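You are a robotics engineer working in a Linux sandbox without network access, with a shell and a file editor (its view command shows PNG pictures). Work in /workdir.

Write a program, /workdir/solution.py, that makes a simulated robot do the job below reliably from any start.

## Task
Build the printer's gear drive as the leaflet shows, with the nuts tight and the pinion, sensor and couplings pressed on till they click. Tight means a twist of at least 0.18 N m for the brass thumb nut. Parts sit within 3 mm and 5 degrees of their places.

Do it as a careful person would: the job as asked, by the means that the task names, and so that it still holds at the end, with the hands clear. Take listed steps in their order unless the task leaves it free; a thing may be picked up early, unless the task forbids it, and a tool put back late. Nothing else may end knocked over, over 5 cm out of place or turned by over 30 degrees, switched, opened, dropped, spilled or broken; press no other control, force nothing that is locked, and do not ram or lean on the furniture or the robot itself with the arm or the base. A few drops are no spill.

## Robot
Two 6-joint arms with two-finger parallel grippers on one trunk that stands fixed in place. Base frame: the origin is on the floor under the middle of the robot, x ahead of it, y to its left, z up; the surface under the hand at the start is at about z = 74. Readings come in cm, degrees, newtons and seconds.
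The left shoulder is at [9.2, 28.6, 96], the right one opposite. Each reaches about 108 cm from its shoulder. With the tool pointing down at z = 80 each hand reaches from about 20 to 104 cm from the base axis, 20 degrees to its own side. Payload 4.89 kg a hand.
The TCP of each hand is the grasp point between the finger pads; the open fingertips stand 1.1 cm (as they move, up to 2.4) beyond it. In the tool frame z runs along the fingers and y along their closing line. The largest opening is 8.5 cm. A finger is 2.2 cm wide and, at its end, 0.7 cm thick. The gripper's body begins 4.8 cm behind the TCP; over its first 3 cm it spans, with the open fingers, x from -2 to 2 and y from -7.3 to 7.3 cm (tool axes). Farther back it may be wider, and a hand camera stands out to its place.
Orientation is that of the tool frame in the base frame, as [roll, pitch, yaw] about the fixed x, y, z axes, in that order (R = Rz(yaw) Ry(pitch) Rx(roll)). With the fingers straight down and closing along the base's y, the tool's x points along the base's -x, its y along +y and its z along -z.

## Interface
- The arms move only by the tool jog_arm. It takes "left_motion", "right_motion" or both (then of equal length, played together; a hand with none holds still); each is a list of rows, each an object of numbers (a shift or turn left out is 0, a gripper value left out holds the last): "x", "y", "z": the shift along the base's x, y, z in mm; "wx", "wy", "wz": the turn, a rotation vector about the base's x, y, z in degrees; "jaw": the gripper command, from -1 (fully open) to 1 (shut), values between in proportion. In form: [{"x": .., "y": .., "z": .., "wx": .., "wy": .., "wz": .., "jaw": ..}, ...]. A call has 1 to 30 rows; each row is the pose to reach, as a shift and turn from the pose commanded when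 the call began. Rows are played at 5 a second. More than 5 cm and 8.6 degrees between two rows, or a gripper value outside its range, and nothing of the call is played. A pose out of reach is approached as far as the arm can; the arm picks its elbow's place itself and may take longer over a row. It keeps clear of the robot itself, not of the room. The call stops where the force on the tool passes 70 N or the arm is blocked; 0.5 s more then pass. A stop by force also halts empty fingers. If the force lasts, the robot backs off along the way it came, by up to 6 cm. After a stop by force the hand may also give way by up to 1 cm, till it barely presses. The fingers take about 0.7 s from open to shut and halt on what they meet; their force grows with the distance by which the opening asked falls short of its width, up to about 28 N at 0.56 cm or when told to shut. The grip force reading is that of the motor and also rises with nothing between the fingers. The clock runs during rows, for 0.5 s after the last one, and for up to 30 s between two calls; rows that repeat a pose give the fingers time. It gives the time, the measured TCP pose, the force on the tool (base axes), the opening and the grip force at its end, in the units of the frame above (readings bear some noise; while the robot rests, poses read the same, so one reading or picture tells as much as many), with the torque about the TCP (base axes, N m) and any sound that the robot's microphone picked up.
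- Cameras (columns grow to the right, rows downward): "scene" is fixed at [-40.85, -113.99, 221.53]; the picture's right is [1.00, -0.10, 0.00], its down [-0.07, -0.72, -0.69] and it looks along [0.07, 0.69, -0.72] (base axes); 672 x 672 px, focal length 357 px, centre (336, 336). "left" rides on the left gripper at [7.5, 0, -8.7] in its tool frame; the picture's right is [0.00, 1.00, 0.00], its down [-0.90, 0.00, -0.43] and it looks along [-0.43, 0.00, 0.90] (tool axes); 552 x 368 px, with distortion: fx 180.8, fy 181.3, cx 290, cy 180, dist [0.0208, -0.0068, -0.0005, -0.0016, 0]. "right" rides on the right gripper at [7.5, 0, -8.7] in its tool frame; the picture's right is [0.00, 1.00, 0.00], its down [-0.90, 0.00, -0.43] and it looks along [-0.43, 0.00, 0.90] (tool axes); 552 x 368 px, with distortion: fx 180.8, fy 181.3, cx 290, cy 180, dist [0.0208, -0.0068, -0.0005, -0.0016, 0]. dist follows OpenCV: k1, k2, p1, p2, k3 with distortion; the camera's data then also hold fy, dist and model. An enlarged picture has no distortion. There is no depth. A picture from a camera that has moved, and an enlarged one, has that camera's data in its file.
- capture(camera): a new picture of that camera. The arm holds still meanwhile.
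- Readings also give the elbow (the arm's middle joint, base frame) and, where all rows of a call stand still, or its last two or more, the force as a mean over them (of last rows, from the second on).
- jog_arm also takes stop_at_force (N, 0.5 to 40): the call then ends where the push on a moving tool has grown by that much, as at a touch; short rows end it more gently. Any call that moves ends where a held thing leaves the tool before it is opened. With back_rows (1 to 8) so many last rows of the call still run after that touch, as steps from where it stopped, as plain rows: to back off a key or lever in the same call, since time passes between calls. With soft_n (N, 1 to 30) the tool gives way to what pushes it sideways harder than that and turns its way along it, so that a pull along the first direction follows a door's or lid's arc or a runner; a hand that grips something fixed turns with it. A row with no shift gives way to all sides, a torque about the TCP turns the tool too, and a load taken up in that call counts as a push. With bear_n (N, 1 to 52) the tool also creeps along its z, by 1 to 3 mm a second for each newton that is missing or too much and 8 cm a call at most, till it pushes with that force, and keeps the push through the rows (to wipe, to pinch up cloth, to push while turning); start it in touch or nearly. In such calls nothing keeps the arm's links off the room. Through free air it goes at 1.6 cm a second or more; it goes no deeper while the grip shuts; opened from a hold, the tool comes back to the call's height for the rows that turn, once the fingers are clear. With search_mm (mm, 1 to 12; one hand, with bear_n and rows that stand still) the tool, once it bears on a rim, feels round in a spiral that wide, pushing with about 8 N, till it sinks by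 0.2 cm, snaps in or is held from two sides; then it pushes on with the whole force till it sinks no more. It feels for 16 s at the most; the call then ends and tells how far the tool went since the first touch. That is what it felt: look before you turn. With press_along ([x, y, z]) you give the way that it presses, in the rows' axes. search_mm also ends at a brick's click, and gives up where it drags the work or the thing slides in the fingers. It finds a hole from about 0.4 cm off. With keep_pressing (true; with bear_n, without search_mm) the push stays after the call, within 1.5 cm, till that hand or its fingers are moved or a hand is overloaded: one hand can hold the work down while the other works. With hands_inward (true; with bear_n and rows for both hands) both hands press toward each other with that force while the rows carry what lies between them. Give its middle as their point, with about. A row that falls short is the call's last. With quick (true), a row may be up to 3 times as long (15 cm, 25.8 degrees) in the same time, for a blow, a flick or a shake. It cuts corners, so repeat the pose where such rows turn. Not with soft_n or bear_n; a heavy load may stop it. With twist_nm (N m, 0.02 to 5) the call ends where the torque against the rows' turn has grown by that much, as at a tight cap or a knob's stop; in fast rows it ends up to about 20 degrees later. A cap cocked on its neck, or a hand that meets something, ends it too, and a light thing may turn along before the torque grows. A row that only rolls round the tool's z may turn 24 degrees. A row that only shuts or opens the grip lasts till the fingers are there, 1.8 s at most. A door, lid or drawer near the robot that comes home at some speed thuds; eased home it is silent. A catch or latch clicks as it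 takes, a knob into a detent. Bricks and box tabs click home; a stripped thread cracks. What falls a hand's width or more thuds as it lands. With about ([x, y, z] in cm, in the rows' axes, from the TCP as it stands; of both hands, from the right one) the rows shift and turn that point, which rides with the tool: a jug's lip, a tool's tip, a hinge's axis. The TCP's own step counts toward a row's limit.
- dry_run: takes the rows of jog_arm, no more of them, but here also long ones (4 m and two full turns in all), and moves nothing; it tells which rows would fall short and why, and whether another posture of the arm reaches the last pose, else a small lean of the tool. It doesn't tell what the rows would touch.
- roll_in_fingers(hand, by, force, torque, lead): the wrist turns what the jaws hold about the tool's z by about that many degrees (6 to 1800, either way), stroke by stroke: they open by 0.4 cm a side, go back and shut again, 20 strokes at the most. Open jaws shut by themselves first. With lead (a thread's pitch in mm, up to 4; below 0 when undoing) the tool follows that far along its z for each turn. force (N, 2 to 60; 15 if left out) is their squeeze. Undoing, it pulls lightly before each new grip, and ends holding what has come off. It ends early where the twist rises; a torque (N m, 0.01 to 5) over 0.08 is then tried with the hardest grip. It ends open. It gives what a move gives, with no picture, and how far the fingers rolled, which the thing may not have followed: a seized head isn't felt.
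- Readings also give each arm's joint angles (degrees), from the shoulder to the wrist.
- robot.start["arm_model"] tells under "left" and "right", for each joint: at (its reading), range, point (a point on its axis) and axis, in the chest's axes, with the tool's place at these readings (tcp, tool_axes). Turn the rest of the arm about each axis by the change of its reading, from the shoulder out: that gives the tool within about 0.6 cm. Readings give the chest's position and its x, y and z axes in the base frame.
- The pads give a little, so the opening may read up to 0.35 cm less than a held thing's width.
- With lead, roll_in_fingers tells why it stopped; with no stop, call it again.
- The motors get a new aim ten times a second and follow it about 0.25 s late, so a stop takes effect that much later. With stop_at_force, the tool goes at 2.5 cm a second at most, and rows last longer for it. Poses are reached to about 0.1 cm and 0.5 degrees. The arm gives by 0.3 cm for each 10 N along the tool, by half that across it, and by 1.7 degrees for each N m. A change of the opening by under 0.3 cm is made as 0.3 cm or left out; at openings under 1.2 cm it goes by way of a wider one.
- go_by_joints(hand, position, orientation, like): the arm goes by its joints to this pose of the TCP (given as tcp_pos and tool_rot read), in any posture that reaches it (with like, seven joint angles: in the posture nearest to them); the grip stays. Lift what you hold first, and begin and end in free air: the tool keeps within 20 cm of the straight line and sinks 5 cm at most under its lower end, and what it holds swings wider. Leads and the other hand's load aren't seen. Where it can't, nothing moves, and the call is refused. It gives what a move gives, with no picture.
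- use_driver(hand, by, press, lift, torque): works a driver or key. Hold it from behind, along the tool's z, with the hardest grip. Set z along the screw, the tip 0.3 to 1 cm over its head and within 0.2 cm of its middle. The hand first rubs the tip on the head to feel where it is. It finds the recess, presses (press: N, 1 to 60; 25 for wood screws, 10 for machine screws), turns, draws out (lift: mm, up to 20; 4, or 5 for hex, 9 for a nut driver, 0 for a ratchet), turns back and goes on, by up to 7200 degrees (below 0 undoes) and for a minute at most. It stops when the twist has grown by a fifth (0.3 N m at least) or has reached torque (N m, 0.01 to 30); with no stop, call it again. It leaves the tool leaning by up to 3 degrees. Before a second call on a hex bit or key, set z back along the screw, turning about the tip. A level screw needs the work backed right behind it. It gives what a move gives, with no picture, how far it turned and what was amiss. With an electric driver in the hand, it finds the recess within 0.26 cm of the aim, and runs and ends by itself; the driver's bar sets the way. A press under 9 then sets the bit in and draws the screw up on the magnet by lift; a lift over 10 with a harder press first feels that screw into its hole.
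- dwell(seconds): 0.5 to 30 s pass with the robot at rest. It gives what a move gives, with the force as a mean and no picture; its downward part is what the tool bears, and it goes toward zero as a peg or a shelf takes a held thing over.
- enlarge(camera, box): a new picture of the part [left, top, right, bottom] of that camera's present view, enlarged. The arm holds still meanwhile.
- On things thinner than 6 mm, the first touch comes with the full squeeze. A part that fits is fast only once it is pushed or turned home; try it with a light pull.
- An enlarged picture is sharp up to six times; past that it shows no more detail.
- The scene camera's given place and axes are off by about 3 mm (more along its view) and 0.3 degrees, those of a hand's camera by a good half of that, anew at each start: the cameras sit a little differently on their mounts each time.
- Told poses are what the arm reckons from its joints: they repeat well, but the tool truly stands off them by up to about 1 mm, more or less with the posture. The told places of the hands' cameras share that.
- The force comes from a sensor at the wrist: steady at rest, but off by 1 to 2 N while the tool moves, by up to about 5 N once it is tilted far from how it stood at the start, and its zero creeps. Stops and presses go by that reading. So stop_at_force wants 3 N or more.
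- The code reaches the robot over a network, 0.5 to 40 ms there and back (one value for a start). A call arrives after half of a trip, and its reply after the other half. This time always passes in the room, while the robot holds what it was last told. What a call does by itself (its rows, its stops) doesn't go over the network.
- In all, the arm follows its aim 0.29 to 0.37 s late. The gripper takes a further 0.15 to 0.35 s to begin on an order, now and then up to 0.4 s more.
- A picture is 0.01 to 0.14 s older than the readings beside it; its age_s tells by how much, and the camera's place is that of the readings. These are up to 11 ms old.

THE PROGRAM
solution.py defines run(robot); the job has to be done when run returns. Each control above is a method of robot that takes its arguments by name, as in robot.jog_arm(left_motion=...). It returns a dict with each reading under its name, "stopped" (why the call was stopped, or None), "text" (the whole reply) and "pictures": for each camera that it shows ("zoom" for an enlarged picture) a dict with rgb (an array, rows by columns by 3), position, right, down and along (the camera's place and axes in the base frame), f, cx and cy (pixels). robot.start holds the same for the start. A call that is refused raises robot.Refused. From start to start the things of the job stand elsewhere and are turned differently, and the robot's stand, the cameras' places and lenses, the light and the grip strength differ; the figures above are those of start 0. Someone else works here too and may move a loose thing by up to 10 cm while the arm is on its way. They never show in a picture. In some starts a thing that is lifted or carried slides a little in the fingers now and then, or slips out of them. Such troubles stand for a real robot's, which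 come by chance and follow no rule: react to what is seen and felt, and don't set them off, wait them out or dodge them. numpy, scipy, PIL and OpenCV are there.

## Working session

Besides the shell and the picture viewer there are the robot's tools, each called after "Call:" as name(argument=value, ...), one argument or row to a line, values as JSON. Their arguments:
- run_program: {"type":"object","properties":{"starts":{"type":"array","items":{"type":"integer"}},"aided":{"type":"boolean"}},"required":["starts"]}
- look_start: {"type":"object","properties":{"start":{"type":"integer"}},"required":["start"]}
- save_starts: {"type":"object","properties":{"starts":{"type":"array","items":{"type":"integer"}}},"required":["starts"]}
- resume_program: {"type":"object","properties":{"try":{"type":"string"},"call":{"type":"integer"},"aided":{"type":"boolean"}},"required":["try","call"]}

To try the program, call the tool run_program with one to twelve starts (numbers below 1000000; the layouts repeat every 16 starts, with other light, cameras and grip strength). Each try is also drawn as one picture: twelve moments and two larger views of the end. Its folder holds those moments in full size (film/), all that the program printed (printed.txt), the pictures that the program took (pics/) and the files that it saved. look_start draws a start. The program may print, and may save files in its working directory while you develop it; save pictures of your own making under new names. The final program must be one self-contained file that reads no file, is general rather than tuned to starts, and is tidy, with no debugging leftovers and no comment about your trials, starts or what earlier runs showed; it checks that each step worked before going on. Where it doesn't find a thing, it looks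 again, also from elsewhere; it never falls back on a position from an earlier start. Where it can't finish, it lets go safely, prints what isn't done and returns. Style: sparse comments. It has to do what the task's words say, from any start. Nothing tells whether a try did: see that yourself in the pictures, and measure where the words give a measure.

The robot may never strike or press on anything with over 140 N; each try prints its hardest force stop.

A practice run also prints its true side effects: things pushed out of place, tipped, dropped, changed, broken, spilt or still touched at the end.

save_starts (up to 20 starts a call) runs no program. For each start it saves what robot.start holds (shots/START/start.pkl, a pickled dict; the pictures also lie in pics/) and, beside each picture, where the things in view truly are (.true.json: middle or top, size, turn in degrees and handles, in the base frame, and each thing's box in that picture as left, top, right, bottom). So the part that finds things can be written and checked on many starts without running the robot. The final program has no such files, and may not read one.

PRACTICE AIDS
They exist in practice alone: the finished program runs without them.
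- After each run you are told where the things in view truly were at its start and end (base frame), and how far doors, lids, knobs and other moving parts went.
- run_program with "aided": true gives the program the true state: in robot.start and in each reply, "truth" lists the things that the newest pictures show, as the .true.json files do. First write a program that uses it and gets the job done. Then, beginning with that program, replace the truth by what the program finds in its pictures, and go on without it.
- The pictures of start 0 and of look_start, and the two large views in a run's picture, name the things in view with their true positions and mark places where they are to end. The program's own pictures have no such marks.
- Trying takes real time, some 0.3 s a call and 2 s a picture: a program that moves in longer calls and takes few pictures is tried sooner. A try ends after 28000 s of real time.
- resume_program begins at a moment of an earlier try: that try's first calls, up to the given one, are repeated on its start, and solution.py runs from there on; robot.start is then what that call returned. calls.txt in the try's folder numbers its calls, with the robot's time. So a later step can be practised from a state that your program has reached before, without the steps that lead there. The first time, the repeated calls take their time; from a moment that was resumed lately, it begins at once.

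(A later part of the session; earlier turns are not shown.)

```bash
cd /workdir; cat src/c_see.py src/d_hand.py
```

```text
# Colours are log(red / green) and log(blue / green), less those of the wooden top; a third figure is log brightness.
WOOD, BOARD_TONE, PLATE_TONE = (0.18, -0.3, 4.8), (-0.25, 0.34, -0.13), (-0.15, 0.23, 0.15)
COLOURS = [("grey", -0.15, 0.25), ("yellow", -0.02, -0.46), ("yellow", 0.1, -0.8), ("wood", 0, 0), ("wood", 0.05, -0.1),
           ("board", -0.25, 0.34), ("board", -0.3, 0.4), ("blue", -0.52, 0.63), ("purple", 0.08, 0.72), ("red", 0.55, 0.16),
           ("green", -0.57, -0.27), ("orange", 0.37, -0.22), ("orange", 0.45, -0.65), ("teal", -0.89, 0.23)]


class View:
    """An enlarged picture with its camera's pose (axes: right, down, along)."""

    def __init__(self, picture, T, covers=()):
        self.rgb, self.T, self.covers = picture["rgb"], T, list(covers)
        self.f, self.centre = picture["f"], np.array([picture["cx"], picture["cy"]]) - 0.5
        self.size = np.array(self.rgb.shape[1::-1])
        self.blurs, self.changed = {}, False

    @property
    def eye(self):
        return self.T[:3, 3]

    def project(self, points):
        d = (points - self.eye) @ self.T[:3, :3]
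        return d[..., :2] / np.maximum(d[..., 2:], 0.1) * self.f + self.centre

    def scale(self, point):
        return self.f / max((point - self.eye) @ self.T[:3, 2], 1.0)

    def inside(self, pixels, border=2):
        return ((pixels > border) & (pixels < self.size - 1 - border)).all(-1)

    def ground(self, pixels, z):
        d = (np.asarray(pixels, float) - self.centre) / self.f
        rays = np.concatenate([d, np.ones_like(d[..., :1])], -1) @ self.T[:3, :3].T
        return self.eye + rays * (z - self.eye[2]) / np.minimum(rays[..., 2:], -0.02)

    def sample(self, pixels, blur):
        level = max(0, int(round(2 * np.log2(max(blur, 0.1) / 0.8))))
        if level not in self.blurs:
            self.blurs[level] = cv2.GaussianBlur(self.rgb * np.float32(256), (0, 0), 0.8 * 2 ** (level / 2)).astype(np.uint16)
        return cv2.remap(self.blurs[level], pixels.astype(np.float32), None, cv2.INTER_LINEAR, borderMode=cv2.BORDER_REPLICATE) / 256

    def paint(self, bodies, grow=0.0):
        mask = np.zeros(self.size[::-1], np.uint8)
        for body in bodies:
            rim = int(2 * grow * min(self.scale(body.middle), 60))
            for solid in body.shape.solids:
                pixels = self.project(apply(body.T, solid.corners()))
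                hull = cv2.convexHull(np.clip(pixels, -2e4, 2e4).round().astype(np.int32))
                cv2.fillConvexPoly(mask, hull, 1)
                if rim:
                    cv2.polylines(mask, [hull], True, 1, rim)
        return mask > 0

    def classify(self, surfaces=()):
        """Names each pixel's colour, with the picture balanced on the surfaces that should show, wood by default."""
        logs = np.log(cv2.GaussianBlur(self.rgb.astype(np.float32), (0, 0), 1.0) + 4)
        tone = logs @ np.array([[1, 0, 0.33], [-1, -1, 0.34], [0, 1, 0.33]], np.float32)
        off = tone.copy()
        for body, expected in surfaces:
            mask = self.paint([body])
            off[mask] = tone[mask] - expected
        off, shift = off[::6, ::6].reshape(-1, 3), np.array(WOOD)
        for reach in (0.2, 0.14, 0.1, 0.07, 0.05):
            near = np.linalg.norm(off[:, :2] - shift[:2], axis=1) < reach
            if near.sum() > 30:
                shift = np.median(off[near], axis=0)
        u, v, self.light = np.moveaxis(tone - shift.astype(np.float32), 2, 0)
        self.labels = np.argmin([np.hypot(u - a, v - b) for _, a, b in COLOURS], axis=0).astype(np.uint8)
        glare = self.rgb[..., :2].min(2) > 232
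        self.labels[glare] = self.rgb[..., 2][glare] < 195

    def compare(self, earlier, shift):
        """Marks what has changed since an earlier view from this place; shift takes the frame back to where it stood then."""
        grid = np.stack(np.meshgrid(*map(np.arange, self.size)), -1)
        pixels = earlier.project(apply(shift, self.ground(grid, PLATE + 1.4)))
        change = np.log((self.sample(grid, 1.1) + 10) / (earlier.sample(pixels, 1.1) + 10))
        change = (abs(change - np.median(change, axis=(0, 1))).max(2) > 0.12) & earlier.inside(pixels)
        solid = cv2.morphologyEx(change.astype(np.uint8), cv2.MORPH_OPEN, np.ones((3, 3)))
        self.changed = cv2.morphologyEx(solid, cv2.MORPH_CLOSE, np.ones((7, 7))) > 0

    def mask(self, colour):
        return np.array([name == colour for name, _, _ in COLOURS])[self.labels]


def match_edges(body, view, spread, covers=()):
    """For each shown edge point: its place, the direction across it, the way to the picture's edge, and how much that tells."""
    points, along, toothed = body.edges(view.eye, list(covers) + view.covers)
    pixels = view.project(points)
    keep = view.inside(pixels, 4)
    points, along, toothed, pixels = points[keep], along[keep], toothed[keep], pixels[keep]
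    across = unit(np.cross(along, points - view.eye))
    per_cm = (view.project(points + 0.01 * across) - pixels) * 100
    tangent = unit(view.project(points + 0.01 * along) - pixels)
    per_cm -= tangent * (per_cm * tangent).sum(1, keepdims=True)
    way, strength = np.zeros(len(points)), np.zeros(len(points))
    scale = view.scale(body.middle)
    for group, least in ((~toothed, 0.8 / scale), (toothed, max(0.8 / scale, 0.07))):
        if not group.any():
            continue
        blur = max(spread / 3, least)
        wide = max(spread, 1.5 * blur)
        steps = np.arange(-12, 13) * wide / 5
        line = pixels[group, None] + steps[:, None] * per_cm[group, None]
        colours = view.sample(line, blur * scale)
        slope = np.linalg.norm(colours[:, 2:] - colours[:, :-2], axis=2) / (0.4 * wide) * max(blur, 1.3 / scale)
        steps = steps[1:-1]
        contrast = slope / (colours[:, 1:-1].mean(2) + 15)
        worth = contrast / (contrast + 0.1) * np.exp(-0.5 * (steps / wide) ** 2)
        worth[:, 1:-1] *= (slope[:, 1:-1] >= slope[:, 2:]) & (slope[:, 1:-1] >= slope[:, :-2])
        best = worth[:, 1:-1].argmax(1) + 1
        rows = np.arange(len(best))
        a, b, c = slope[rows, best - 1], slope[rows, best], slope[rows, best + 1]
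        way[group] = steps[best] + np.clip(0.5 * (a - c) / np.minimum(a - 2 * b + c, -1e-6), -0.5, 0.5) * wide / 5
        strength[group] = (worth[rows, best] > 0) / (1 + (0.04 / (contrast[rows, best] + 1e-6)) ** 2)
        if group is not toothed:
            cross = np.stack([unit(per_cm[group]), -unit(per_cm[group]), tangent[group], -tangent[group]], 1)
            round_it = view.sample((pixels[group] + way[group, None] * per_cm[group])[:, None] + cross, blur * scale)
            over, beside = ((round_it[:, ::2] - round_it[:, 1::2]) ** 2).sum(2).T
            strength[group] *= over / (over + 4 * beside + 1e-6)
    slack = np.where(toothed, max(spread, 0.1), max(spread, 1.2 / scale))
    return points, across, way, strength, slack, np.where(toothed, 0.4, 1.0)


COARSE = (0.4, 0.3, 0.2, 0.14, 0.1, 0.07, 0.05, 0.035, 0.025)
FINE = COARSE[3:]


def edge_rows(body, view, spread, covers):
    points, across, way, strength, slack, _ = match_edges(body, view, spread, covers)
    weight = np.sqrt(strength / (1 + (2 * way / slack) ** 2)) / slack / 4
    return points, across * weight[:, None], way * weight


def fit(body, views, leeway, spreads=COARSE, covers=(), axes=np.eye(3)):
    """The body moved onto the pictures' edges. Leeway: expected error about (degrees) and along (cm) the axes."""
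    stiff = np.kron(np.eye(2), axes.T) / np.r_[np.radians(leeway[:3]), leeway[3:]][:, None]
    body, moved = Body(body.shape, body.T), np.zeros(6)
    for spread in spreads:
        rows, gaps = [stiff], [-stiff @ moved]
        for view in views:
            points, across, way = edge_rows(body, view, spread, covers)
            rows.append(np.c_[np.cross(points - body.middle, across), across])
            gaps.append(way)
        step = np.linalg.lstsq(np.concatenate(rows), np.concatenate(gaps), rcond=None)[0]
        body.T = nudged(body.T, step, body.middle)
        moved += step
    return body


def edge_score(body, views, covers=(), spread=0.04):
    """The share of the body's edges that the pictures show."""
    way, strength, slack, weight = np.concatenate([match_edges(body, view, spread, covers)[2:] for view in views], axis=1)
    return (weight * strength * np.exp(-0.5 * (way / slack) ** 2)).sum() / max(weight.sum(), 30)


def calibrate(frame, views):
    """The frame's place at its known height and the camera's error on its mount that together suit all the views."""
    frame, error, moved = Body(frame.shape, frame.T), np.eye(4), np.zeros(12)
    stiff = 1 / np.r_[np.radians([0.05, 0.05, 10]), 2, 2, 0.005, np.radians([0.15] * 3), [0.25] * 3]
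    for spread in COARSE + COARSE[-1:]:
        rows, gaps = [np.diag(stiff)], [-stiff * moved]
        for view in views:
            points, across, way = edge_rows(frame, view, spread, ())
            R = view.T[:3, :3]
            rows.append(np.c_[np.cross(points - frame.middle, across), across, -np.cross(points - view.eye, across) @ R, -across @ R])
            gaps.append(way)
        step = np.linalg.lstsq(np.concatenate(rows), np.concatenate(gaps), rcond=None)[0]
        frame.T = nudged(frame.T, step[:6], frame.T[:3, 3])
        change = nudged(np.eye(4), step[6:], np.zeros(3))
        error, moved = error @ change, moved + step
        for view in views:
            view.T = view.T @ change
    return frame, error


DOWN = np.diag([-1.0, 1.0, -1.0])
MOUNT = pose(turn(Y, -25.45) @ turn(Z, 90), (7.5, 0, -8.7))


def tip_reach(width):
    """How far the fingertips stand beyond the TCP: they swing out on their links as they shut."""
    return 1.1 + 0.935 * (np.sqrt(5.715 ** 2 - (width / 2 - 0.49) ** 2) - 4.3)


def finger_blocks(width):
    tip, w = tip_reach(width), width / 2
    return [block for s in (-1, 1) for block in (Block(-1.1, 1.1, s * w, s * (w + 0.7), tip - 3.8, tip),
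                                                 Block(-0.8, 0.8, s * (w + 0.7), s * (w + 1.35), tip - 3.8, tip - 0.6))]


def link_blocks(width):
    tip, w = tip_reach(width), width / 2
    return [block for s in (-1, 1) for block in (Block(-1.4, 1.4, s * w, s * (w + 3.0), tip - 5.6, tip - 3.8),
                                                 Block(-1.9, 1.9, s * min(w, 1.5), s * (6.2 + 0.26 * w), -7.8, tip - 5.6))]


PALM = [Block(-2, 2, -4.3, 4.3, -8.5, -4.8), Rod(3.9, -19, -8.3), Block(-5.8, -3.7, -1.8, 1.8, -11.4, -7.4),
        Block(3.7, 9.6, -2.2, 2.2, -11.8, -7.6)]


class Hand:
    def __init__(self, robot, side):
        self.robot, self.side = robot, side
        self.sign = 1 if side == "left" else -1
        model = robot.start["arm_model"][side]
        used = [i for i, axis in enumerate(model["axis"]) if any(axis)]
        points, axes = np.array(model["point"])[used], unit(np.array(model["axis"])[used])
        self.shoulder = points[0] + robot.start["chest position"]
        self.upper, self.fore = (np.linalg.norm(np.cross(points[i + 1] - points[i], axes[1])) for i in (1, 2))
        self.aside = (points[4] - points[0]) @ axes[1]
        self.neck = abs((points[5] - points[4]) @ axes[4])
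        self.length = abs((model["tcp"] - points[4]) @ axes[5])
        self.mount, self.offset, self.clicked = MOUNT, np.zeros(3), False
        self.note(robot.start)

    def note(self, reply):
        def get(name):
            return np.array(reply[f"{self.side}_{name}"])

        self.T = pose(Rotation.from_euler("xyz", get("tool_rot"), degrees=True).as_matrix(), get("tcp_pos") + self.offset)
        self.width = float(get("width"))
        self.clicked |= bool(re.search("heard:.*(snap|click)", reply["text"]))
        return reply

    def posture(self, T):
        """For tool poses: the elbow's bend, the wrist's side lean and roll, and the middles of the wrist's housings."""
        x, z = T[..., :3, 0], T[..., :3, 2]
        wrist = T[..., :3, 3] - self.length * z - self.shoulder
        heading = np.arctan2(wrist[..., 1], wrist[..., 0]) - np.arcsin(self.aside / np.hypot(wrist[..., 0], wrist[..., 1]))
        across = np.stack([-np.sin(heading), np.cos(heading), 0 * heading], -1)
        neck = unit(np.cross(z, across))
        knuckle = wrist - self.neck * neck
        span = dot(knuckle, knuckle) - self.aside ** 2
        bend = np.arccos(np.clip((span - self.upper ** 2 - self.fore ** 2) / (2 * self.upper * self.fore), -1, 1))
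        roll = np.arctan2(-dot(x, np.cross(z, neck)), -dot(x, neck))
        housings = np.stack([wrist, knuckle, knuckle - self.aside * across], -2) + self.shoulder
        return np.degrees(bend), 90 - angle(z, across), np.degrees(roll), housings

    def strain(self, T, slack=0):
        """0 for an easy pose, more toward the arm's limits, infinite past them."""
        bend, lean, roll, _ = self.posture(T)
        fine = (bend > 22 - slack) & (bend < 140) & (abs(lean) < 58 + slack) & (abs(roll) < 165 + slack) & (self.sign * T[..., 1, 3] > -26)
        return np.where(fine, np.maximum(0, 40 - bend) / 18 + (roll / 180) ** 2, np.inf)

    def within_reach(self, T):
        while self.posture(T)[0] < 16:
            T = shifted(T, 0.3 * unit((self.shoulder - T[:3, 3]) * [1, 1, 0]))
        return T

    def between(self, start, end, step):
        """Poses along the straight way, with the wrist rolling within its range."""
        way, sweep = end[:3, 3] - start[:3, 3], rotvec(swing(start[:3, 2], end[:3, 2]))
        first, last = self.posture(np.array([start, end]))[2]

        def at(share):
            T = pose(turn(sweep, share) @ start[:3, :3], start[:3, 3] + share * way)
            return T @ pose(turn(Z, first + share * (last - first) - self.posture(T)[2]))

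        n = max(1, int(np.ceil(np.linalg.norm(way) / step)))
        while True:
            poses = [at(share) for share in np.linspace(0, 1, n + 1)]
            most = turned(np.array(poses[1:]), np.array(poses[:-1])).max()
            if most < 8:
                return poses[1:]
            n = int(np.ceil(n * most / 7.8))

    def jog(self, poses, width=None, **options):
        jaw = {} if width is None else {"jaw": float(np.clip(1 - width / 4.27, -1, 1))}
        rows = []
        for T in poses:
            change = np.r_[10 * (T[:3, 3] - self.T[:3, 3]), rotvec(T[:3, :3] @ self.T[:3, :3].T)]
            rows.append(dict(zip(("x", "y", "z", "wx", "wy", "wz"), change.round(3).tolist()), **jaw))
        return self.note(self.robot.jog_arm(**{self.side + "_motion": rows}, **options))

    def move(self, *stops, width=None, step=4.0, **options):
        """Goes straight from pose to pose; false if something stopped it."""
        poses = [T for start, end in zip((self.T,) + stops, stops) for T in self.between(start, end, step) + [end]]
        while poses:
            n = sum(1 for _ in itertools.takewhile(lambda T: turned(T, self.T) < 165, poses[:30]))
            if self.jog(poses[:n], width, **options)["stopped"] or not self.at(poses[n - 1]):
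                return False
            poses = poses[n:]
        return True

    def at(self, T):
        return np.linalg.norm((T - self.T)[:3, 3]) < 0.6 and turned(T, self.T) < 3

    def grip(self, width):
        self.jog([self.T] * 2, width)

    def press(self, forces):
        """Bears down harder and harder, till a click is heard."""
        for force in forces:
            if not self.clicked:
                self.jog([self.T] * 5, bear_n=force, press_along=[0, 0, -1])

    def look(self, point, span):
        """An enlarged picture that shows about span cm round the point."""
        d = apply(inv(self.T @ self.mount), point)
        lens = self.robot.start["pictures"][self.side]
        size = np.array(lens["rgb"].shape[1::-1])
        depth = max(d[2], 1.0)
        half = np.clip(lens["f"] * span / depth * np.linalg.norm(d) / depth / size[1], 1 / 6, 1) * size / 2
        middle = np.clip(d[:2] / depth * lens["f"] + [lens["cx"], lens["cy"]], half, size - half)
        reply = self.robot.enlarge(camera=self.side, box=np.r_[middle - half, middle + half].round().astype(int).tolist())
        if f"{self.side}_tcp_pos" in reply:
            self.note(reply)
        gripper = Body(Shape(finger_blocks(self.width) + link_blocks(self.width) + PALM[:1]), self.T)
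        return View(reply["pictures"]["zoom"], self.T @ self.mount, [gripper])
```

```bash
cd /workdir; cat src/e_scene.py
```

```text
FRAME_SEEN = 0.38


def find_sheets(views, colour, z, half_x, half_y, turns, backed=False):
    """The likeliest poses of a rectangle of this colour with something else round it, from a map of the top."""
    cell = 0.5
    xs, ys = np.arange(35, 130, cell), np.arange(-75, 75, cell)
    points = np.stack(np.meshgrid(xs, ys, [z], indexing="ij"), -1)[:, :, 0]
    votes, count = np.zeros((2,) + points.shape[:2], np.float32)
    for view in views:
        value = view.mask(colour) - 1.0 * view.mask("wood") - 0.5 * (view.mask("board") & (colour != "board"))
        shown = ~view.paint(view.covers, 0.3)
        pixels = view.project(points).astype(np.float32)
        votes += cv2.remap((value * shown).astype(np.float32), pixels, None, cv2.INTER_LINEAR)
        count += cv2.remap(shown.astype(np.float32), pixels, None, cv2.INTER_LINEAR)
    votes /= np.maximum(count, 1)
    steps = np.arange(-48, 49) * cell
    grid = np.stack(np.meshgrid(steps, steps, [0], indexing="ij"), -1)[:, :, 0]
    found = []
    for degrees in turns:
        x, y, _ = np.moveaxis(grid @ turn(Z, degrees), 2, 0)
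        out = np.maximum(abs(x) - half_x, abs(y) - half_y)
        kernel = (np.clip(-2 * out / cell, -1, 1) * (out < 2) * ~(backed & (x > half_x))).astype(np.float32)
        worth = cv2.filter2D(votes, -1, kernel / abs(kernel).sum(), borderType=cv2.BORDER_CONSTANT)
        for _ in range(2):
            _, best, _, (j, i) = cv2.minMaxLoc(worth)
            found.append((best, pose(turn(Z, degrees), points[i, j])))
            cv2.circle(worth, (j, i), int(half_y / cell), -1, -1)
    found.sort(key=lambda f: -f[0])
    return [(worth, T) for i, (worth, T) in enumerate(found)
            if all(np.linalg.norm(T[:3, 3] - other[:3, 3]) > half_y for _, other in found[:i])][:2]


def fit_sheet(shapes, T, views, turns):
    """The shape and turn that suit the pictures best, with the score."""
    views = [view for view in views if view.inside(view.project(apply(T, shapes[0].corners[:8])), 0).any()]
    leeway = (0.05, 0.05, 5, 1, 1, 0.1)
    slab = fit(Body(Shape(shapes[0].solids[:1], gap=0.5), T), views, leeway, (0.8, 0.6, 0.4, 0.3, 0.2, 0.14))
    options = [fit(Body(shape, slab.T @ pose(turn(Z, degrees))), views, leeway, FINE[:3]) for shape in shapes for degrees in turns]
    return max(((edge_score(body, views, spread=0.1) if views else 0, body) for body in options), key=lambda o: o[0])


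def at_height(body, z):
    return Body(body.shape, shifted(body.T, Z * (z - body.T[2, 3])))


def stencil(body, view, zoom):
    """The body's coloured outline as a small picture, its top face counting double, and that picture's corner."""
    outlines = [view.project(apply(body.T, solid.corners())) * zoom for solid in body.shape.coloured.solids]
    low = np.floor(np.concatenate(outlines).min(0))
    picture = np.zeros((np.concatenate(outlines).max(0) - low + 2).astype(int)[::-1], np.float32)
    shiny = body.shape.name == "sleeve"
    for pixels in outlines:
        cv2.fillConvexPoly(picture, cv2.convexHull(((pixels - low) * 16).astype(np.int32)), 0.5 if shiny else 1, shift=4)
    if shiny and body.axis @ unit(view.eye - body.middle) > 0.5:
        cv2.fillConvexPoly(picture, ((outlines[0][len(outlines[0]) // 2:] - low) * 16).astype(np.int32), 1.5, shift=4)
    return picture, low


def overlap(body, view, evidence):
    """The share of the body's outline that has its colour, and how much of that colour it explains."""
    picture, low = stencil(body, view, 1.0)
    shown = cv2.warpAffine(evidence, np.c_[np.eye(2), -low], picture.shape[::-1]) * picture
    return np.maximum(shown, 0).sum() / picture.sum(), np.maximum(shown, 0.2 * shown).sum()


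def polish(body, views, covers=(), leeway=(20, 20, 20, 0.6, 0.6, 0.4), axes=np.eye(3)):
    """The best fit from starts round this pose, as a part with its score."""
    def tried(T, spreads):
        moved = fit(Body(body.shape, T), views, leeway, spreads, covers, axes)
        return Part(moved, edge_score(moved, views, covers))

    best = max(tried(body.T, COARSE), tried(body.T, FINE), key=lambda part: part.score)
    tilt = 2 if body.shape.radius > 5 else 14
    for _ in range(3):
        if best.score > 0.85:
            break
        pivot = apply(best.T, body.shape.centre)
        steps = [np.r_[np.radians(tilt) * axis @ best.T[:3, :3].T, 0, 0, 0] for axis in circle(6)]
        steps += [np.r_[0, 0, 0, 0.3 * way] for way in circle(4)]
        other = max((tried(nudged(best.T, step, pivot), COARSE[2:]) for step in steps), key=lambda part: part.score)
        if other.score < best.score + 0.02:
            break
        best = other
    return best


def settle(part, views, covers, floor):
    """The part set square on its floor, if the pictures allow that."""
    R, up = part.T[:3, :3], part.T[2, :3]
    square = abs(up) < 0.14
    if not (square[2] or square[:2].all()):
        return part
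    step = np.radians(rotvec(swing(R @ np.where(square, 0, up), Z)))
    body = Body(part.shape, nudged(part.T, np.r_[step, 0, 0, 0], part.middle))
    drop = floor - body.corners()[:, 2].min()
    resting = abs(drop) < 0.4 and (abs(up[2]) > 0.9 or not any(getattr(solid, "teeth", False) for solid in part.shape.solids))
    body.T = shifted(body.T, Z * drop * resting)
    body = fit(body, views, (0.01, 0.01, 5, 0.3, 0.3, 0.002 if resting else 0.2), FINE, covers)
    score = edge_score(body, views, covers)
    return Part(body, score) if score > part.score - 0.08 else part


class Part(Body):
    def __init__(self, body, score=1.0):
        super().__init__(body.shape, body.T)
        self.kind, self.score = body.shape, score


class Scene:
    """What is known to stand on the table."""

    def __init__(self):
        self.frame, self.leaflet = None, None
        self.boards, self.loose, self.mounted = [], [], []

    def find_frame(self, views):
        """Looks for the plate anywhere in the views; tells how well it was seen."""
        sheets = find_sheets(views, "grey", PLATE, 7.2, 12.5, range(-90, 90, 4))
        found = [fit_sheet([FRAME], T, views, (0, 180)) for worth, T in sheets if worth > 0.4]
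        score, frame = max(found, key=lambda option: option[0], default=(0, None))
        return score, frame and at_height(frame, PLATE)

    def find_fixtures(self, views):
        sheets = find_sheets(views, "board", TABLE + 0.6, 12.5, 13.5, range(-90, 90, 4))
        self.boards = [fit_sheet(BOARDS, T, views, (0, 180))[1] for worth, T in sheets if worth > 0.4]
        worth, T = find_sheets(views, "grey", TABLE, 1.0, 21, range(-30, 31), backed=True)[0]
        if worth > 0.4:
            self.leaflet = Body(LEAFLET, T @ pose(turn(Y, LEAFLET_LEAN), -X))

    def fixtures(self):
        return [self.frame, Body(FEET, self.frame.T)] + self.boards + [self.leaflet] * bool(self.leaflet)

    def bodies(self, but=None):
        return [body for body in self.fixtures() + self.loose + self.mounted if body is not but]

    def floor(self, point):
        """The height of the table or of the board at this point."""
        return TABLE + 0.6 * any(BOARD.distance(apply(inv(board.T), [point]) * [1, 1, 0])[0] < 0.1 for board in self.boards)

    def floors(self, view, pixel):
        """The heights on which a thing seen at this pixel may rest."""
        point = view.ground(pixel, TABLE + 1)
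        if (abs(apply(inv(self.frame.T), point))[:2] > (37, 58)).any():
            return []
        covered = any(part.kind.name == "cover" for part in self.mounted)
        on_frame = FRAME.solids[0].distance(apply(inv(self.frame.T), view.ground([pixel], PLATE + 2)) * [1, 1, 0])[0] < 1.5
        return [self.floor(point)] + [PLATE + z for z in (0, 1.3, COVER_TOP if covered else 2.5) if on_frame]

    def classify(self, view):
        view.classify([(board, BOARD_TONE) for board in self.boards] + [(self.frame, PLATE_TONE)] * bool(self.frame))

    def covers(self, view, body):
        """The bodies that may hide some of this one."""
        ray = unit(view.eye - body.middle)
        return [other for other in [self.frame] + self.loose + self.mounted
                if other is not body and getattr(other.shape, "name", "") != "cover"
                and np.linalg.norm(np.cross(other.middle - body.middle, ray)) < other.shape.radius + body.shape.radius]

    def evidence(self, view, colour):
        """1 where the colour shows and nothing known explains it, -1 where it doesn't show, 0 where hidden."""
        parts = self.loose + self.mounted
        solid = [part for part in parts if part.kind.name != "cover"]
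        alike = [part for part in parts if part.kind.colour == colour or colour == "grey"]
        value = np.where(view.mask(colour), 1.0, -1.0).astype(np.float32)
        value[view.paint(solid + [self.frame] * (colour == "grey")) & (value < 0)] = 0
        value[view.paint(view.covers + alike + [self.frame] * (colour == "grey") + [self.leaflet] * bool(self.leaflet), 0.2)] = 0
        value[view.changed & view.mask(colour) & ~view.paint(view.covers + self.loose, 0.2)] = 1
        return value

    def guesses(self, view, evidence, blob, kind, floor):
        """The few poses of a part on this floor whose outlines suit a patch of colour best."""
        pixel, middle = np.argwhere(blob).mean(0)[::-1], kind.coloured.middle
        radius = kind.coloured.radius * view.scale(view.ground(pixel, floor + 1))
        if not 0.25 < blob.sum() / radius ** 2 < 14:
            return []
        zoom = min(1.0, 14 / radius)
        reach = int(zoom * (2 * radius + 0.5 * np.sqrt(blob.sum())))
        origin = np.round(pixel * zoom) - reach
        patch = cv2.warpAffine(evidence, np.c_[np.eye(2) * zoom, -origin], (2 * reach, 2 * reach))
        found = []
        for family in kind.attitudes:
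            height = floor - (kind.corners @ family[0][2]).min() + middle @ family[0][2]
            tries = []
            for R in family:
                picture, low = stencil(Body(kind, pose(R, view.ground(pixel, height) - R @ middle)), view, zoom)
                if max(picture.shape) < 2 * reach:
                    _, gain, _, at = cv2.minMaxLoc(cv2.matchTemplate(patch, picture, cv2.TM_CCORR))
                    T = pose(R, view.ground(pixel + (origin + at - low) / zoom, height) - R @ middle)
                    tries.append((gain * kind.odds(R), T))
            found += sorted(tries, key=lambda t: -t[0])[:4 if kind.name == "cover" else 2]
        order = sorted(range(len(found)), key=lambda i: -found[i][0])[:5]
        return [Body(kind, T) for i, (gain, T) in enumerate(found) if gain > 0 and (i in order or T[2, 2] > 0.999 or abs(T[2, 2]) < 0.01)]

    def identify(self, view, evidence, blob, kinds):
        """The part that best explains a patch of colour, or None."""
        shade, best = np.median(view.light[blob]), (0, None)
        for kind, floor in itertools.product(kinds, self.floors(view, np.argwhere(blob).mean(0)[::-1])):
            if not kind.shade[0] < shade < kind.shade[1]:
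                continue
            for body in self.guesses(view, evidence, blob, kind, floor + 0.8 * (kind.name == "cover" and floor < PLATE)):
                covers = self.covers(view, body)
                body = fit(body, [view], (12, 12, 12, 0.5, 0.5, 0.3), COARSE[1:-2], covers)
                score = edge_score(body, [view], covers, 0.05)
                fill, gain = overlap(body, view, evidence)
                merit = gain * score ** 3 * kind.odds(body.T[:3, :3])
                if fill > 0.3 and score > kind.least_score and merit > best[0]:
                    best = merit, Part(body, score)
        return best[1]

    def scan(self, view):
        """Checks the known loose parts in a picture, and looks in it for others."""
        self.classify(view)
        hidden = view.paint(view.covers, 0.3)
        for part in list(self.loose):
            pixels = view.project(apply(part.T, part.kind.coloured.corners))
            if view.inside(pixels).all() and not hidden[tuple(pixels.astype(int).T[::-1])].any():
                covers = self.covers(view, part)
                moved = fit(part, [view], (4, 4, 4, 0.3, 0.3, 0.2), FINE[:3], covers)
                score = edge_score(moved, [view], covers, 0.05)
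                if score < 0.8 * part.score:
                    self.loose.remove(part)
                elif score > part.score:
                    part.T, part.score = moved.T, score
        scale = view.scale(view.ground(view.size / 2, TABLE + 1))
        wanted = [kind for kind in KINDS.values() if sum(part.kind is kind for part in self.mounted) < kind.count]
        for colour in sorted({kind.colour for kind in wanted}, key=lambda colour: (colour == "grey", colour)):
            tried = np.zeros(view.labels.shape, bool)
            for _ in range(12):
                evidence = self.evidence(view, colour)
                smooth = cv2.GaussianBlur(((evidence > 0) & ~tried).astype(np.float32), (0, 0), 0.2 * scale)
                _, blobs, stats, _ = cv2.connectedComponentsWithStats((smooth > 0.5).astype(np.uint8))
                areas = stats[:, cv2.CC_STAT_AREA] / scale ** 2
                areas[0] = areas[areas > 90] = 0
                if areas.max() < 0.6:
                    break
                blob = blobs == areas.argmax()
                part = self.identify(view, evidence, blob, [kind for kind in wanted if kind.colour == colour])
                self.loose += [part] * bool(part)
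                tried |= view.paint([part], 0.2) if part and (view.paint([part]) & blob).any() else blob
        view.blurs.clear()

    def examine(self, part, views):
        """The part as these close pictures show it, or None if it isn't there."""
        kind = part.kind
        self.loose = [other for other in self.loose if other is not part]
        self.scan(views[-1])
        twins = [other for other in self.loose if part.distance(other.middle[None])[0] < 0.5 or other.distance(part.middle[None])[0] < 0.5]
        self.loose = [other for other in self.loose if other not in twins]
        covers = self.covers(views[-1], part)
        starts = [other for other in twins if other.kind is kind] + [part]
        if abs(part.axis[2]) > 0.95 and kind.name in ("pinion", "coupling", "nut", "sensor"):
            starts.append(Body(kind, part.T @ kind.flip))
        best = max((polish(start, views, covers) for start in starts), key=lambda found: found.score * kind.odds(found.T[:3, :3]) ** 0.2)
        best = settle(best, views, covers, self.floor(best.middle))
        there = (min(edge_score(best, [view], covers) for view in views) > max(kind.least_score, 0.7 * best.score)
                 and overlap(best, views[-1], views[-1].mask(kind.colour).astype(np.float32))[0] > 0.25)
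        self.loose += [best] if there else twins
        return best if there else None

    def shows(self, part, view):
        covers = self.covers(view, part)[1:]
        return edge_score(fit(part, [view], (1, 1, 1, 0.03, 0.03, 0.1), FINE, covers), [view], covers)

    def sketch(self, view, covers):
        """The edges of the frame and of the parts on it that show in a view, as one body. The cover is clear."""
        opaque = [self.frame] + [Body(part.kind.coloured, part.T) for part in self.mounted]
        edges = np.concatenate([np.c_[body.edges(view.eye, opaque[:i] + opaque[i + 1:] + list(covers))]
                                for i, body in enumerate([self.frame] + self.mounted)])
        edges = edges[view.inside(view.project(edges[:, :3]), -20)]
        return Body(Shape([], [edges[::1 + len(edges) // 1200]]), np.eye(4)) if len(edges) else None

    def track_frame(self, view, covers=()):
        """Follows a small shift of the frame; tells how well the picture shows it."""
        def tried(T, spreads):
            moved = fit(Body(drawn.shape, T), [view], (0.01, 0.01, 1, 0.4, 0.4, 0.005), spreads)
            return Part(moved, edge_score(moved, [view]))

        drawn = self.sketch(view, covers)
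        if not drawn:
            return 0
        best = max(tried(drawn.T, COARSE[1:]), tried(drawn.T, FINE), key=lambda found: found.score)
        for way in (0.9, 0.5, 0.25) * int(best.score < 0.5 or np.linalg.norm(best.middle - drawn.middle) > 0.1):
            starts = [nudged(best.T, np.r_[0, 0, 0.03 * way * (-1) ** i, way * side], best.middle) for i, side in enumerate(circle(8))]
            other = max((tried(T, COARSE[1:]) for T in starts), key=lambda found: found.score)
            best = other if other.score > best.score + 0.01 else best
        if best.score > FRAME_SEEN:
            self.move_frame(Body(FRAME, best.T @ self.frame.T))
        return best.score

    def move_frame(self, frame):
        change = frame.T @ inv(self.frame.T)
        self.frame = frame
        for part in self.mounted:
            part.T = change @ part.T

    def missing(self, kind):
        return kind.count - sum(part.kind is kind for part in self.loose + self.mounted)
```

```bash
cd /workdir; cat src/f_plan.py
```

```text
JAW_GAP = 1.0
STEEPEST = 62


@functools.cache
def grasps(kind):
    """Tool poses in the part's frame whose pads lie well on it, with the widths held and the costs."""
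    solids = [Rod(s.r - 0.14, s.z0, s.z1) if kind.round and s.teeth else s for s in kind.coloured.solids if not kind.round or s.sharp]
    origin = kind.coloured.middle * [1, 1, 0] * (not kind.round)
    skin = np.concatenate([s.surface(0.07) for s in solids]) - origin
    leans = [0, 7, 13, 20, 30, 38, 45, 52, 60] + [75, 90, 105, 120, 135, 150] * (kind.name != "cover")
    leans = {sign * lean for lean in leans + [180 - lean for lean in leans] * kind.reversible for sign in (1, -1)}
    found = []
    for spin, lean in itertools.product([0] if kind.round else [90, 270] if kind.name == "cover" else [0, 90], sorted(leans - {-180})):
        R = turn(Z, spin) @ turn(Y, lean) @ DOWN
        x, y, z, height = np.c_[skin @ R, skin[:, 2]][skin @ R[:, 1] > 0.2].T
        for aside in np.arange(-3.6, 3.7, 0.3):
            under, best = abs(x - aside) < 1.22, {}
            if not under.any():
                continue
            px, py, pz, ph = x[under] - aside, y[under], z[under], height[under]
            for tip in np.arange(pz.min() + 0.4, min(pz.min() + 3.3, pz.max() + 0.3), 0.1 if abs(R[2, 2]) > 0.9 else 0.15):
                half = py[pz < tip + 0.14].max()
                touch = (py > half - 0.008) & (pz < tip - 0.05 - 0.1 * abs(R[2, 0])) & (abs(px) < 0.95)
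                held, key = np.ptp(ph[touch]) if touch.any() else 0, round(half, 1)
                crest = not kind.round or any(abs(s.r - half) < 0.02 for s in solids)
                if crest and held > max(0.25, best.get(key, 0) + 0.03) and best.get(key, 0) < 1.3:
                    best[key] = held
                    cost = 1.5 * max(0, 1.1 - held) + 0.9 * abs(px[touch].mean()) + 0.5 * half
                    found.append((pose(R, origin + R @ [aside, 0, tip - tip_reach(2 * half)]), round(2 * half, 1), cost))
    return [np.array(column) for column in zip(*found)]


@functools.cache
def hull(width):
    """Points on the gripper as it shuts on this width, with the room that each needs."""
    fingers = [s.surface(0.37) for s in finger_blocks(width + JAW_GAP)] + [s.corners() for s in finger_blocks(width)[::2]]
    rest = [s.surface(1.2) for s in link_blocks(width + JAW_GAP) + PALM]
    return np.concatenate(fingers + rest), np.repeat([0, 0.5], [sum(map(len, fingers)), sum(map(len, rest))])


def spread_out(poses, points):
    return (points @ poses[:, :3, :3].transpose(0, 2, 1) + poses[:, None, :3, 3]).reshape(-1, 3)


def tilt(poses):
    return angle(poses[..., :3, 2], -Z)


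class Obstacles:
    def __init__(self, bodies):
        self.boxes = [(body, body.corners().min(0), body.corners().max(0)) for body in bodies]

    def distance(self, points, reach=2.5):
        gaps = np.full(len(points), reach)
        least, most = points.min(0) - reach, points.max(0) + reach
        for body, low, high in self.boxes:
            if (low < most).all() and (high > least).all():
                near = np.flatnonzero(((points > low - reach) & (points < high + reach)).all(1))
                if len(near):
                    gaps[near] = np.minimum(gaps[near], body.distance(points[near]) - 0.8 * (body.shape is LEAFLET))
        return gaps

    def gap(self, points, reach=2.5):
        return np.minimum(self.distance(points, reach), points[:, 2] - TABLE)

    def clearance(self, hand, poses, width, load=None):
        """The least room round the gripper, the wrist and a load (points in the tool's frame) at each pose."""
        points, room = hull(round(width, 1))
        gaps = [self.gap(spread_out(poses, points)).reshape(len(poses), -1) - room,
                self.gap(hand.posture(poses)[3].reshape(-1, 3), 10.0).reshape(len(poses), -1) - 6.5]
        if load is not None:
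            gaps.append(self.distance(spread_out(poses, load)).reshape(len(poses), -1))
        return np.concatenate(gaps, axis=1).min(1)

    def crowding(self, hand, T, width, load=None, wanted=0.3, way=np.zeros(3)):
        """The cost of the lack of room at a pose and a little way off it."""
        gap = self.clearance(hand, np.array([T, shifted(T, way)][:1 + way.any()]), width, load).min()
        return np.inf if gap < 0.06 else 3 * max(0, wanted - gap)


def cheapest(bounds, extra, tries=300):
    """The index and cost of the least bounds[i] + extra(i), where extra is dear and never negative."""
    best = None, np.inf
    for i in np.argsort(bounds):
        if not bounds[i] < best[1] - 0.05 or tries < 0:
            break
        more = extra(i)
        if more is not None:
            best, tries = min(best, (i, bounds[i] + more), key=lambda option: option[1]), tries - 1
    return best


Goal = namedtuple("Goal", "name poses costs")
Plan = namedtuple("Plan", "cost hand T rel width goal")


def seat_goal(kind, seat):
    poses = (seat @ kind.spins[:, None] @ kind.ends).reshape(-1, 4, 4)
    return Goal("seat", poses, np.zeros(len(poses)))


def table_goal(name, part, obstacles, penalty=0.0):
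    """Poses on free table in front of the robot, to "stand" a part in or to "lay" it in."""
    kind, lean = part.shape, angle(part.axis, Z)
    spots = np.array(list(itertools.product((58, 62, 66), range(-15, 16, 5), [TABLE])))
    room = obstacles.distance(spots + Z, 10.0) - min(kind.radius, 5)
    costs = np.linalg.norm(spots - part.middle, axis=1) / 80 + abs(spots[:, 1]) / 25 + np.maximum(0, 6 - room) / 2
    chosen = np.argsort(costs)[:4]
    laid = 90 if not kind.round else max(45, lean - 95) if lean > 110 else lean if lean > 40 else 90
    R = turn(Y, laid * (name == "lay"))
    rests = (SPINS[:, None] @ pose(R, -Z * (kind.corners @ R[2]).min()) @ kind.ends).reshape(-1, 4, 4)
    poses = np.concatenate([pose(p=spot) @ rests for spot in spots[chosen]])
    return Goal(name, poses, penalty + np.repeat(costs[chosen], len(rests)) + (1 + poses[:, 0, 2]) * (name == "lay") / 2)


def slope_cost(slopes, goal, slack=0):
    steepest, cost = (21, (slopes / 10) ** 2) if goal.name == "seat" else (STEEPEST, slopes / 60)
    return np.where(slopes < steepest + slack, cost, np.inf)


def put_pose(hand, kind, rel, width, goal, obstacles, slack=0, staying=False):
    """The best tool pose, and its cost, for setting a part held at rel down at this goal."""
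    poses = goal.poses @ inv(rel)
    costs = goal.costs + slope_cost(tilt(poses), goal, slack) + hand.strain(poses, slack)
    costs = costs + staying * (turned(poses, hand.T) / 30 + np.linalg.norm((poses - hand.T)[:, :2, 3], axis=1) / 3)
    load = None if goal.name == "seat" else apply(rel, 1.1 * kind.skin)
    i, cost = cheapest(costs, lambda i: obstacles.crowding(hand, poses[i], width, load, 0.25, 2.7 * Z), 24)
    return None if i is None else poses[i], cost


def plan_grasp(hands, active, part, goals, obstacles, staying=False, jitter=0.0):
    """The best way to take a part so that it can be put at one of the goals."""
    kind = part.kind
    holds, widths, costs = grasps(kind)
    poses = ((part.T @ kind.spins)[:, None] @ holds).reshape(-1, 4, 4)
    which = np.tile(np.arange(len(holds)), len(kind.spins))
    poses, which = poses[tilt(poses) < STEEPEST], which[tilt(poses) < STEEPEST]
    half = widths[which] / 2
    tips = np.stack([np.stack([np.full_like(half, x), side * (half + out), tip_reach(2 * half)], -1)
                     for x in (-1.1, 1.1) for side in (-1, 1) for out in (0, JAW_GAP / 2 + 0.7)], 1)
    room = obstacles.gap(spread_out(poses, tips), 0.5).reshape(-1, 8).min(1)
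    poses, which, room = poses[room > 0.06], which[room > 0.06], room[room > 0.06]
    tight = 3 * np.maximum(0, 0.3 - room)
    base = costs[which] + tilt(poses) / 60 + tight + jitter * np.random.random(len(poses))
    best = Plan(np.inf, *[None] * 5)
    for goal, hand in itertools.product(goals, hands):
        least = np.min([slope_cost(tilt(T @ holds), goal) for T in goal.poses[:len(kind.ends)]], axis=0) + goal.costs.min()

        @functools.cache
        def onward(b):
            return put_pose(hand, kind, inv(holds[b]), widths[b], goal, obstacles)[1] - least[b]

        def extra(i):
            if bounds[i] + onward(which[i]) < best.cost:
                return onward(which[i]) + obstacles.crowding(hand, poses[i], widths[which[i]], way=-2.2 * poses[i, :3, 2]) - tight[i]

        bounds = base + least[which] + hand.strain(poses) + (0.5 + staying) * (hand is not active)
        bounds += (hand is active) * turned(poses, hand.T) / (40 if staying else 400)
        i, cost = cheapest(np.where(bounds < best.cost, bounds, np.inf), extra, 600)
        if cost < best.cost:
            best = Plan(cost, hand, poses[i], inv(holds[which[i]]), widths[which[i]], goal)
    return best if best.hand else None


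def viewpoint(hand, point, distance, obstacles, yaws=range(-120, 121, 15), like=None):
    """A tool pose whose camera looks down on the point, and its cost."""
    out = unit((point - hand.shoulder) * [1, 1, 0])
    poses, costs = [], []
    for lean, yaw, slant in itertools.product((0, 12, 24, 36), yaws, (0, 10, 20, 30)):
        R = turn(np.cross(out, Z), lean) @ turn(Z, yaw) @ swing(X, out) @ DOWN
        ray = R @ turn(Y, -slant) @ Z
        poses.append(pose(R, point - ray * distance - R @ MOUNT[:3, 3]))
        costs.append(angle(ray, -Z) / 20 + lean / 100)
    poses = np.array(poses)
    costs = costs + hand.strain(poses) + turned(poses, hand.T if like is None else like) / 200
    i, cost = cheapest(costs, lambda i: obstacles.crowding(hand, poses[i], 3.0, wanted=1.8))
    return None if i is None else poses[i], cost


def route(hand, goal, width, obstacles, load=None):
    """The stops of a low, clear way from the tool's pose to the goal."""
    start, best = hand.T, (-np.inf, None)
    points = np.concatenate([hull(round(width, 1))[0]] + ([] if load is None else [load]))
    far = np.linalg.norm((start - goal)[:2, 3]) > 6
    floors = [TABLE + 4.6 - (points @ T[2, :3]).min() if far else max(start[2, 3], goal[2, 3]) for T in (start, goal)]
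    wanted = min(1.2, obstacles.clearance(hand, np.array([start, goal]), width, load).min() - 0.05) if not far else 1.2
    for rise, back in sorted(itertools.product((0, 1, 2, 3.5, 5, 7, 10, 15, 22), (0, 8, 20)), key=sum):
        up, over = (hand.within_reach(shifted(T, Z * max(0, floor + rise - T[2, 3]))) for T, floor in zip((start, goal), floors))
        stops = [up] + [shifted(T, -X * back) for T in (up, over) if back] + [over]
        poses = np.array([T for a, b in zip(stops, stops[1:]) for T in hand.between(a, b, 1.2)])
        bend, lean = hand.posture(poses)[:2]
        gap = obstacles.clearance(hand, poses, width, load).min() - 5 * ((bend.min() < 12) | (abs(lean).max() > 68))
        if gap > best[0]:
            best = gap, stops + [goal]
        if gap >= wanted:
            break
    stops = best[1]
    return [T for T, before in zip(stops, [start] + stops) if abs(T - before).max() > 0.01] or [goal]
```

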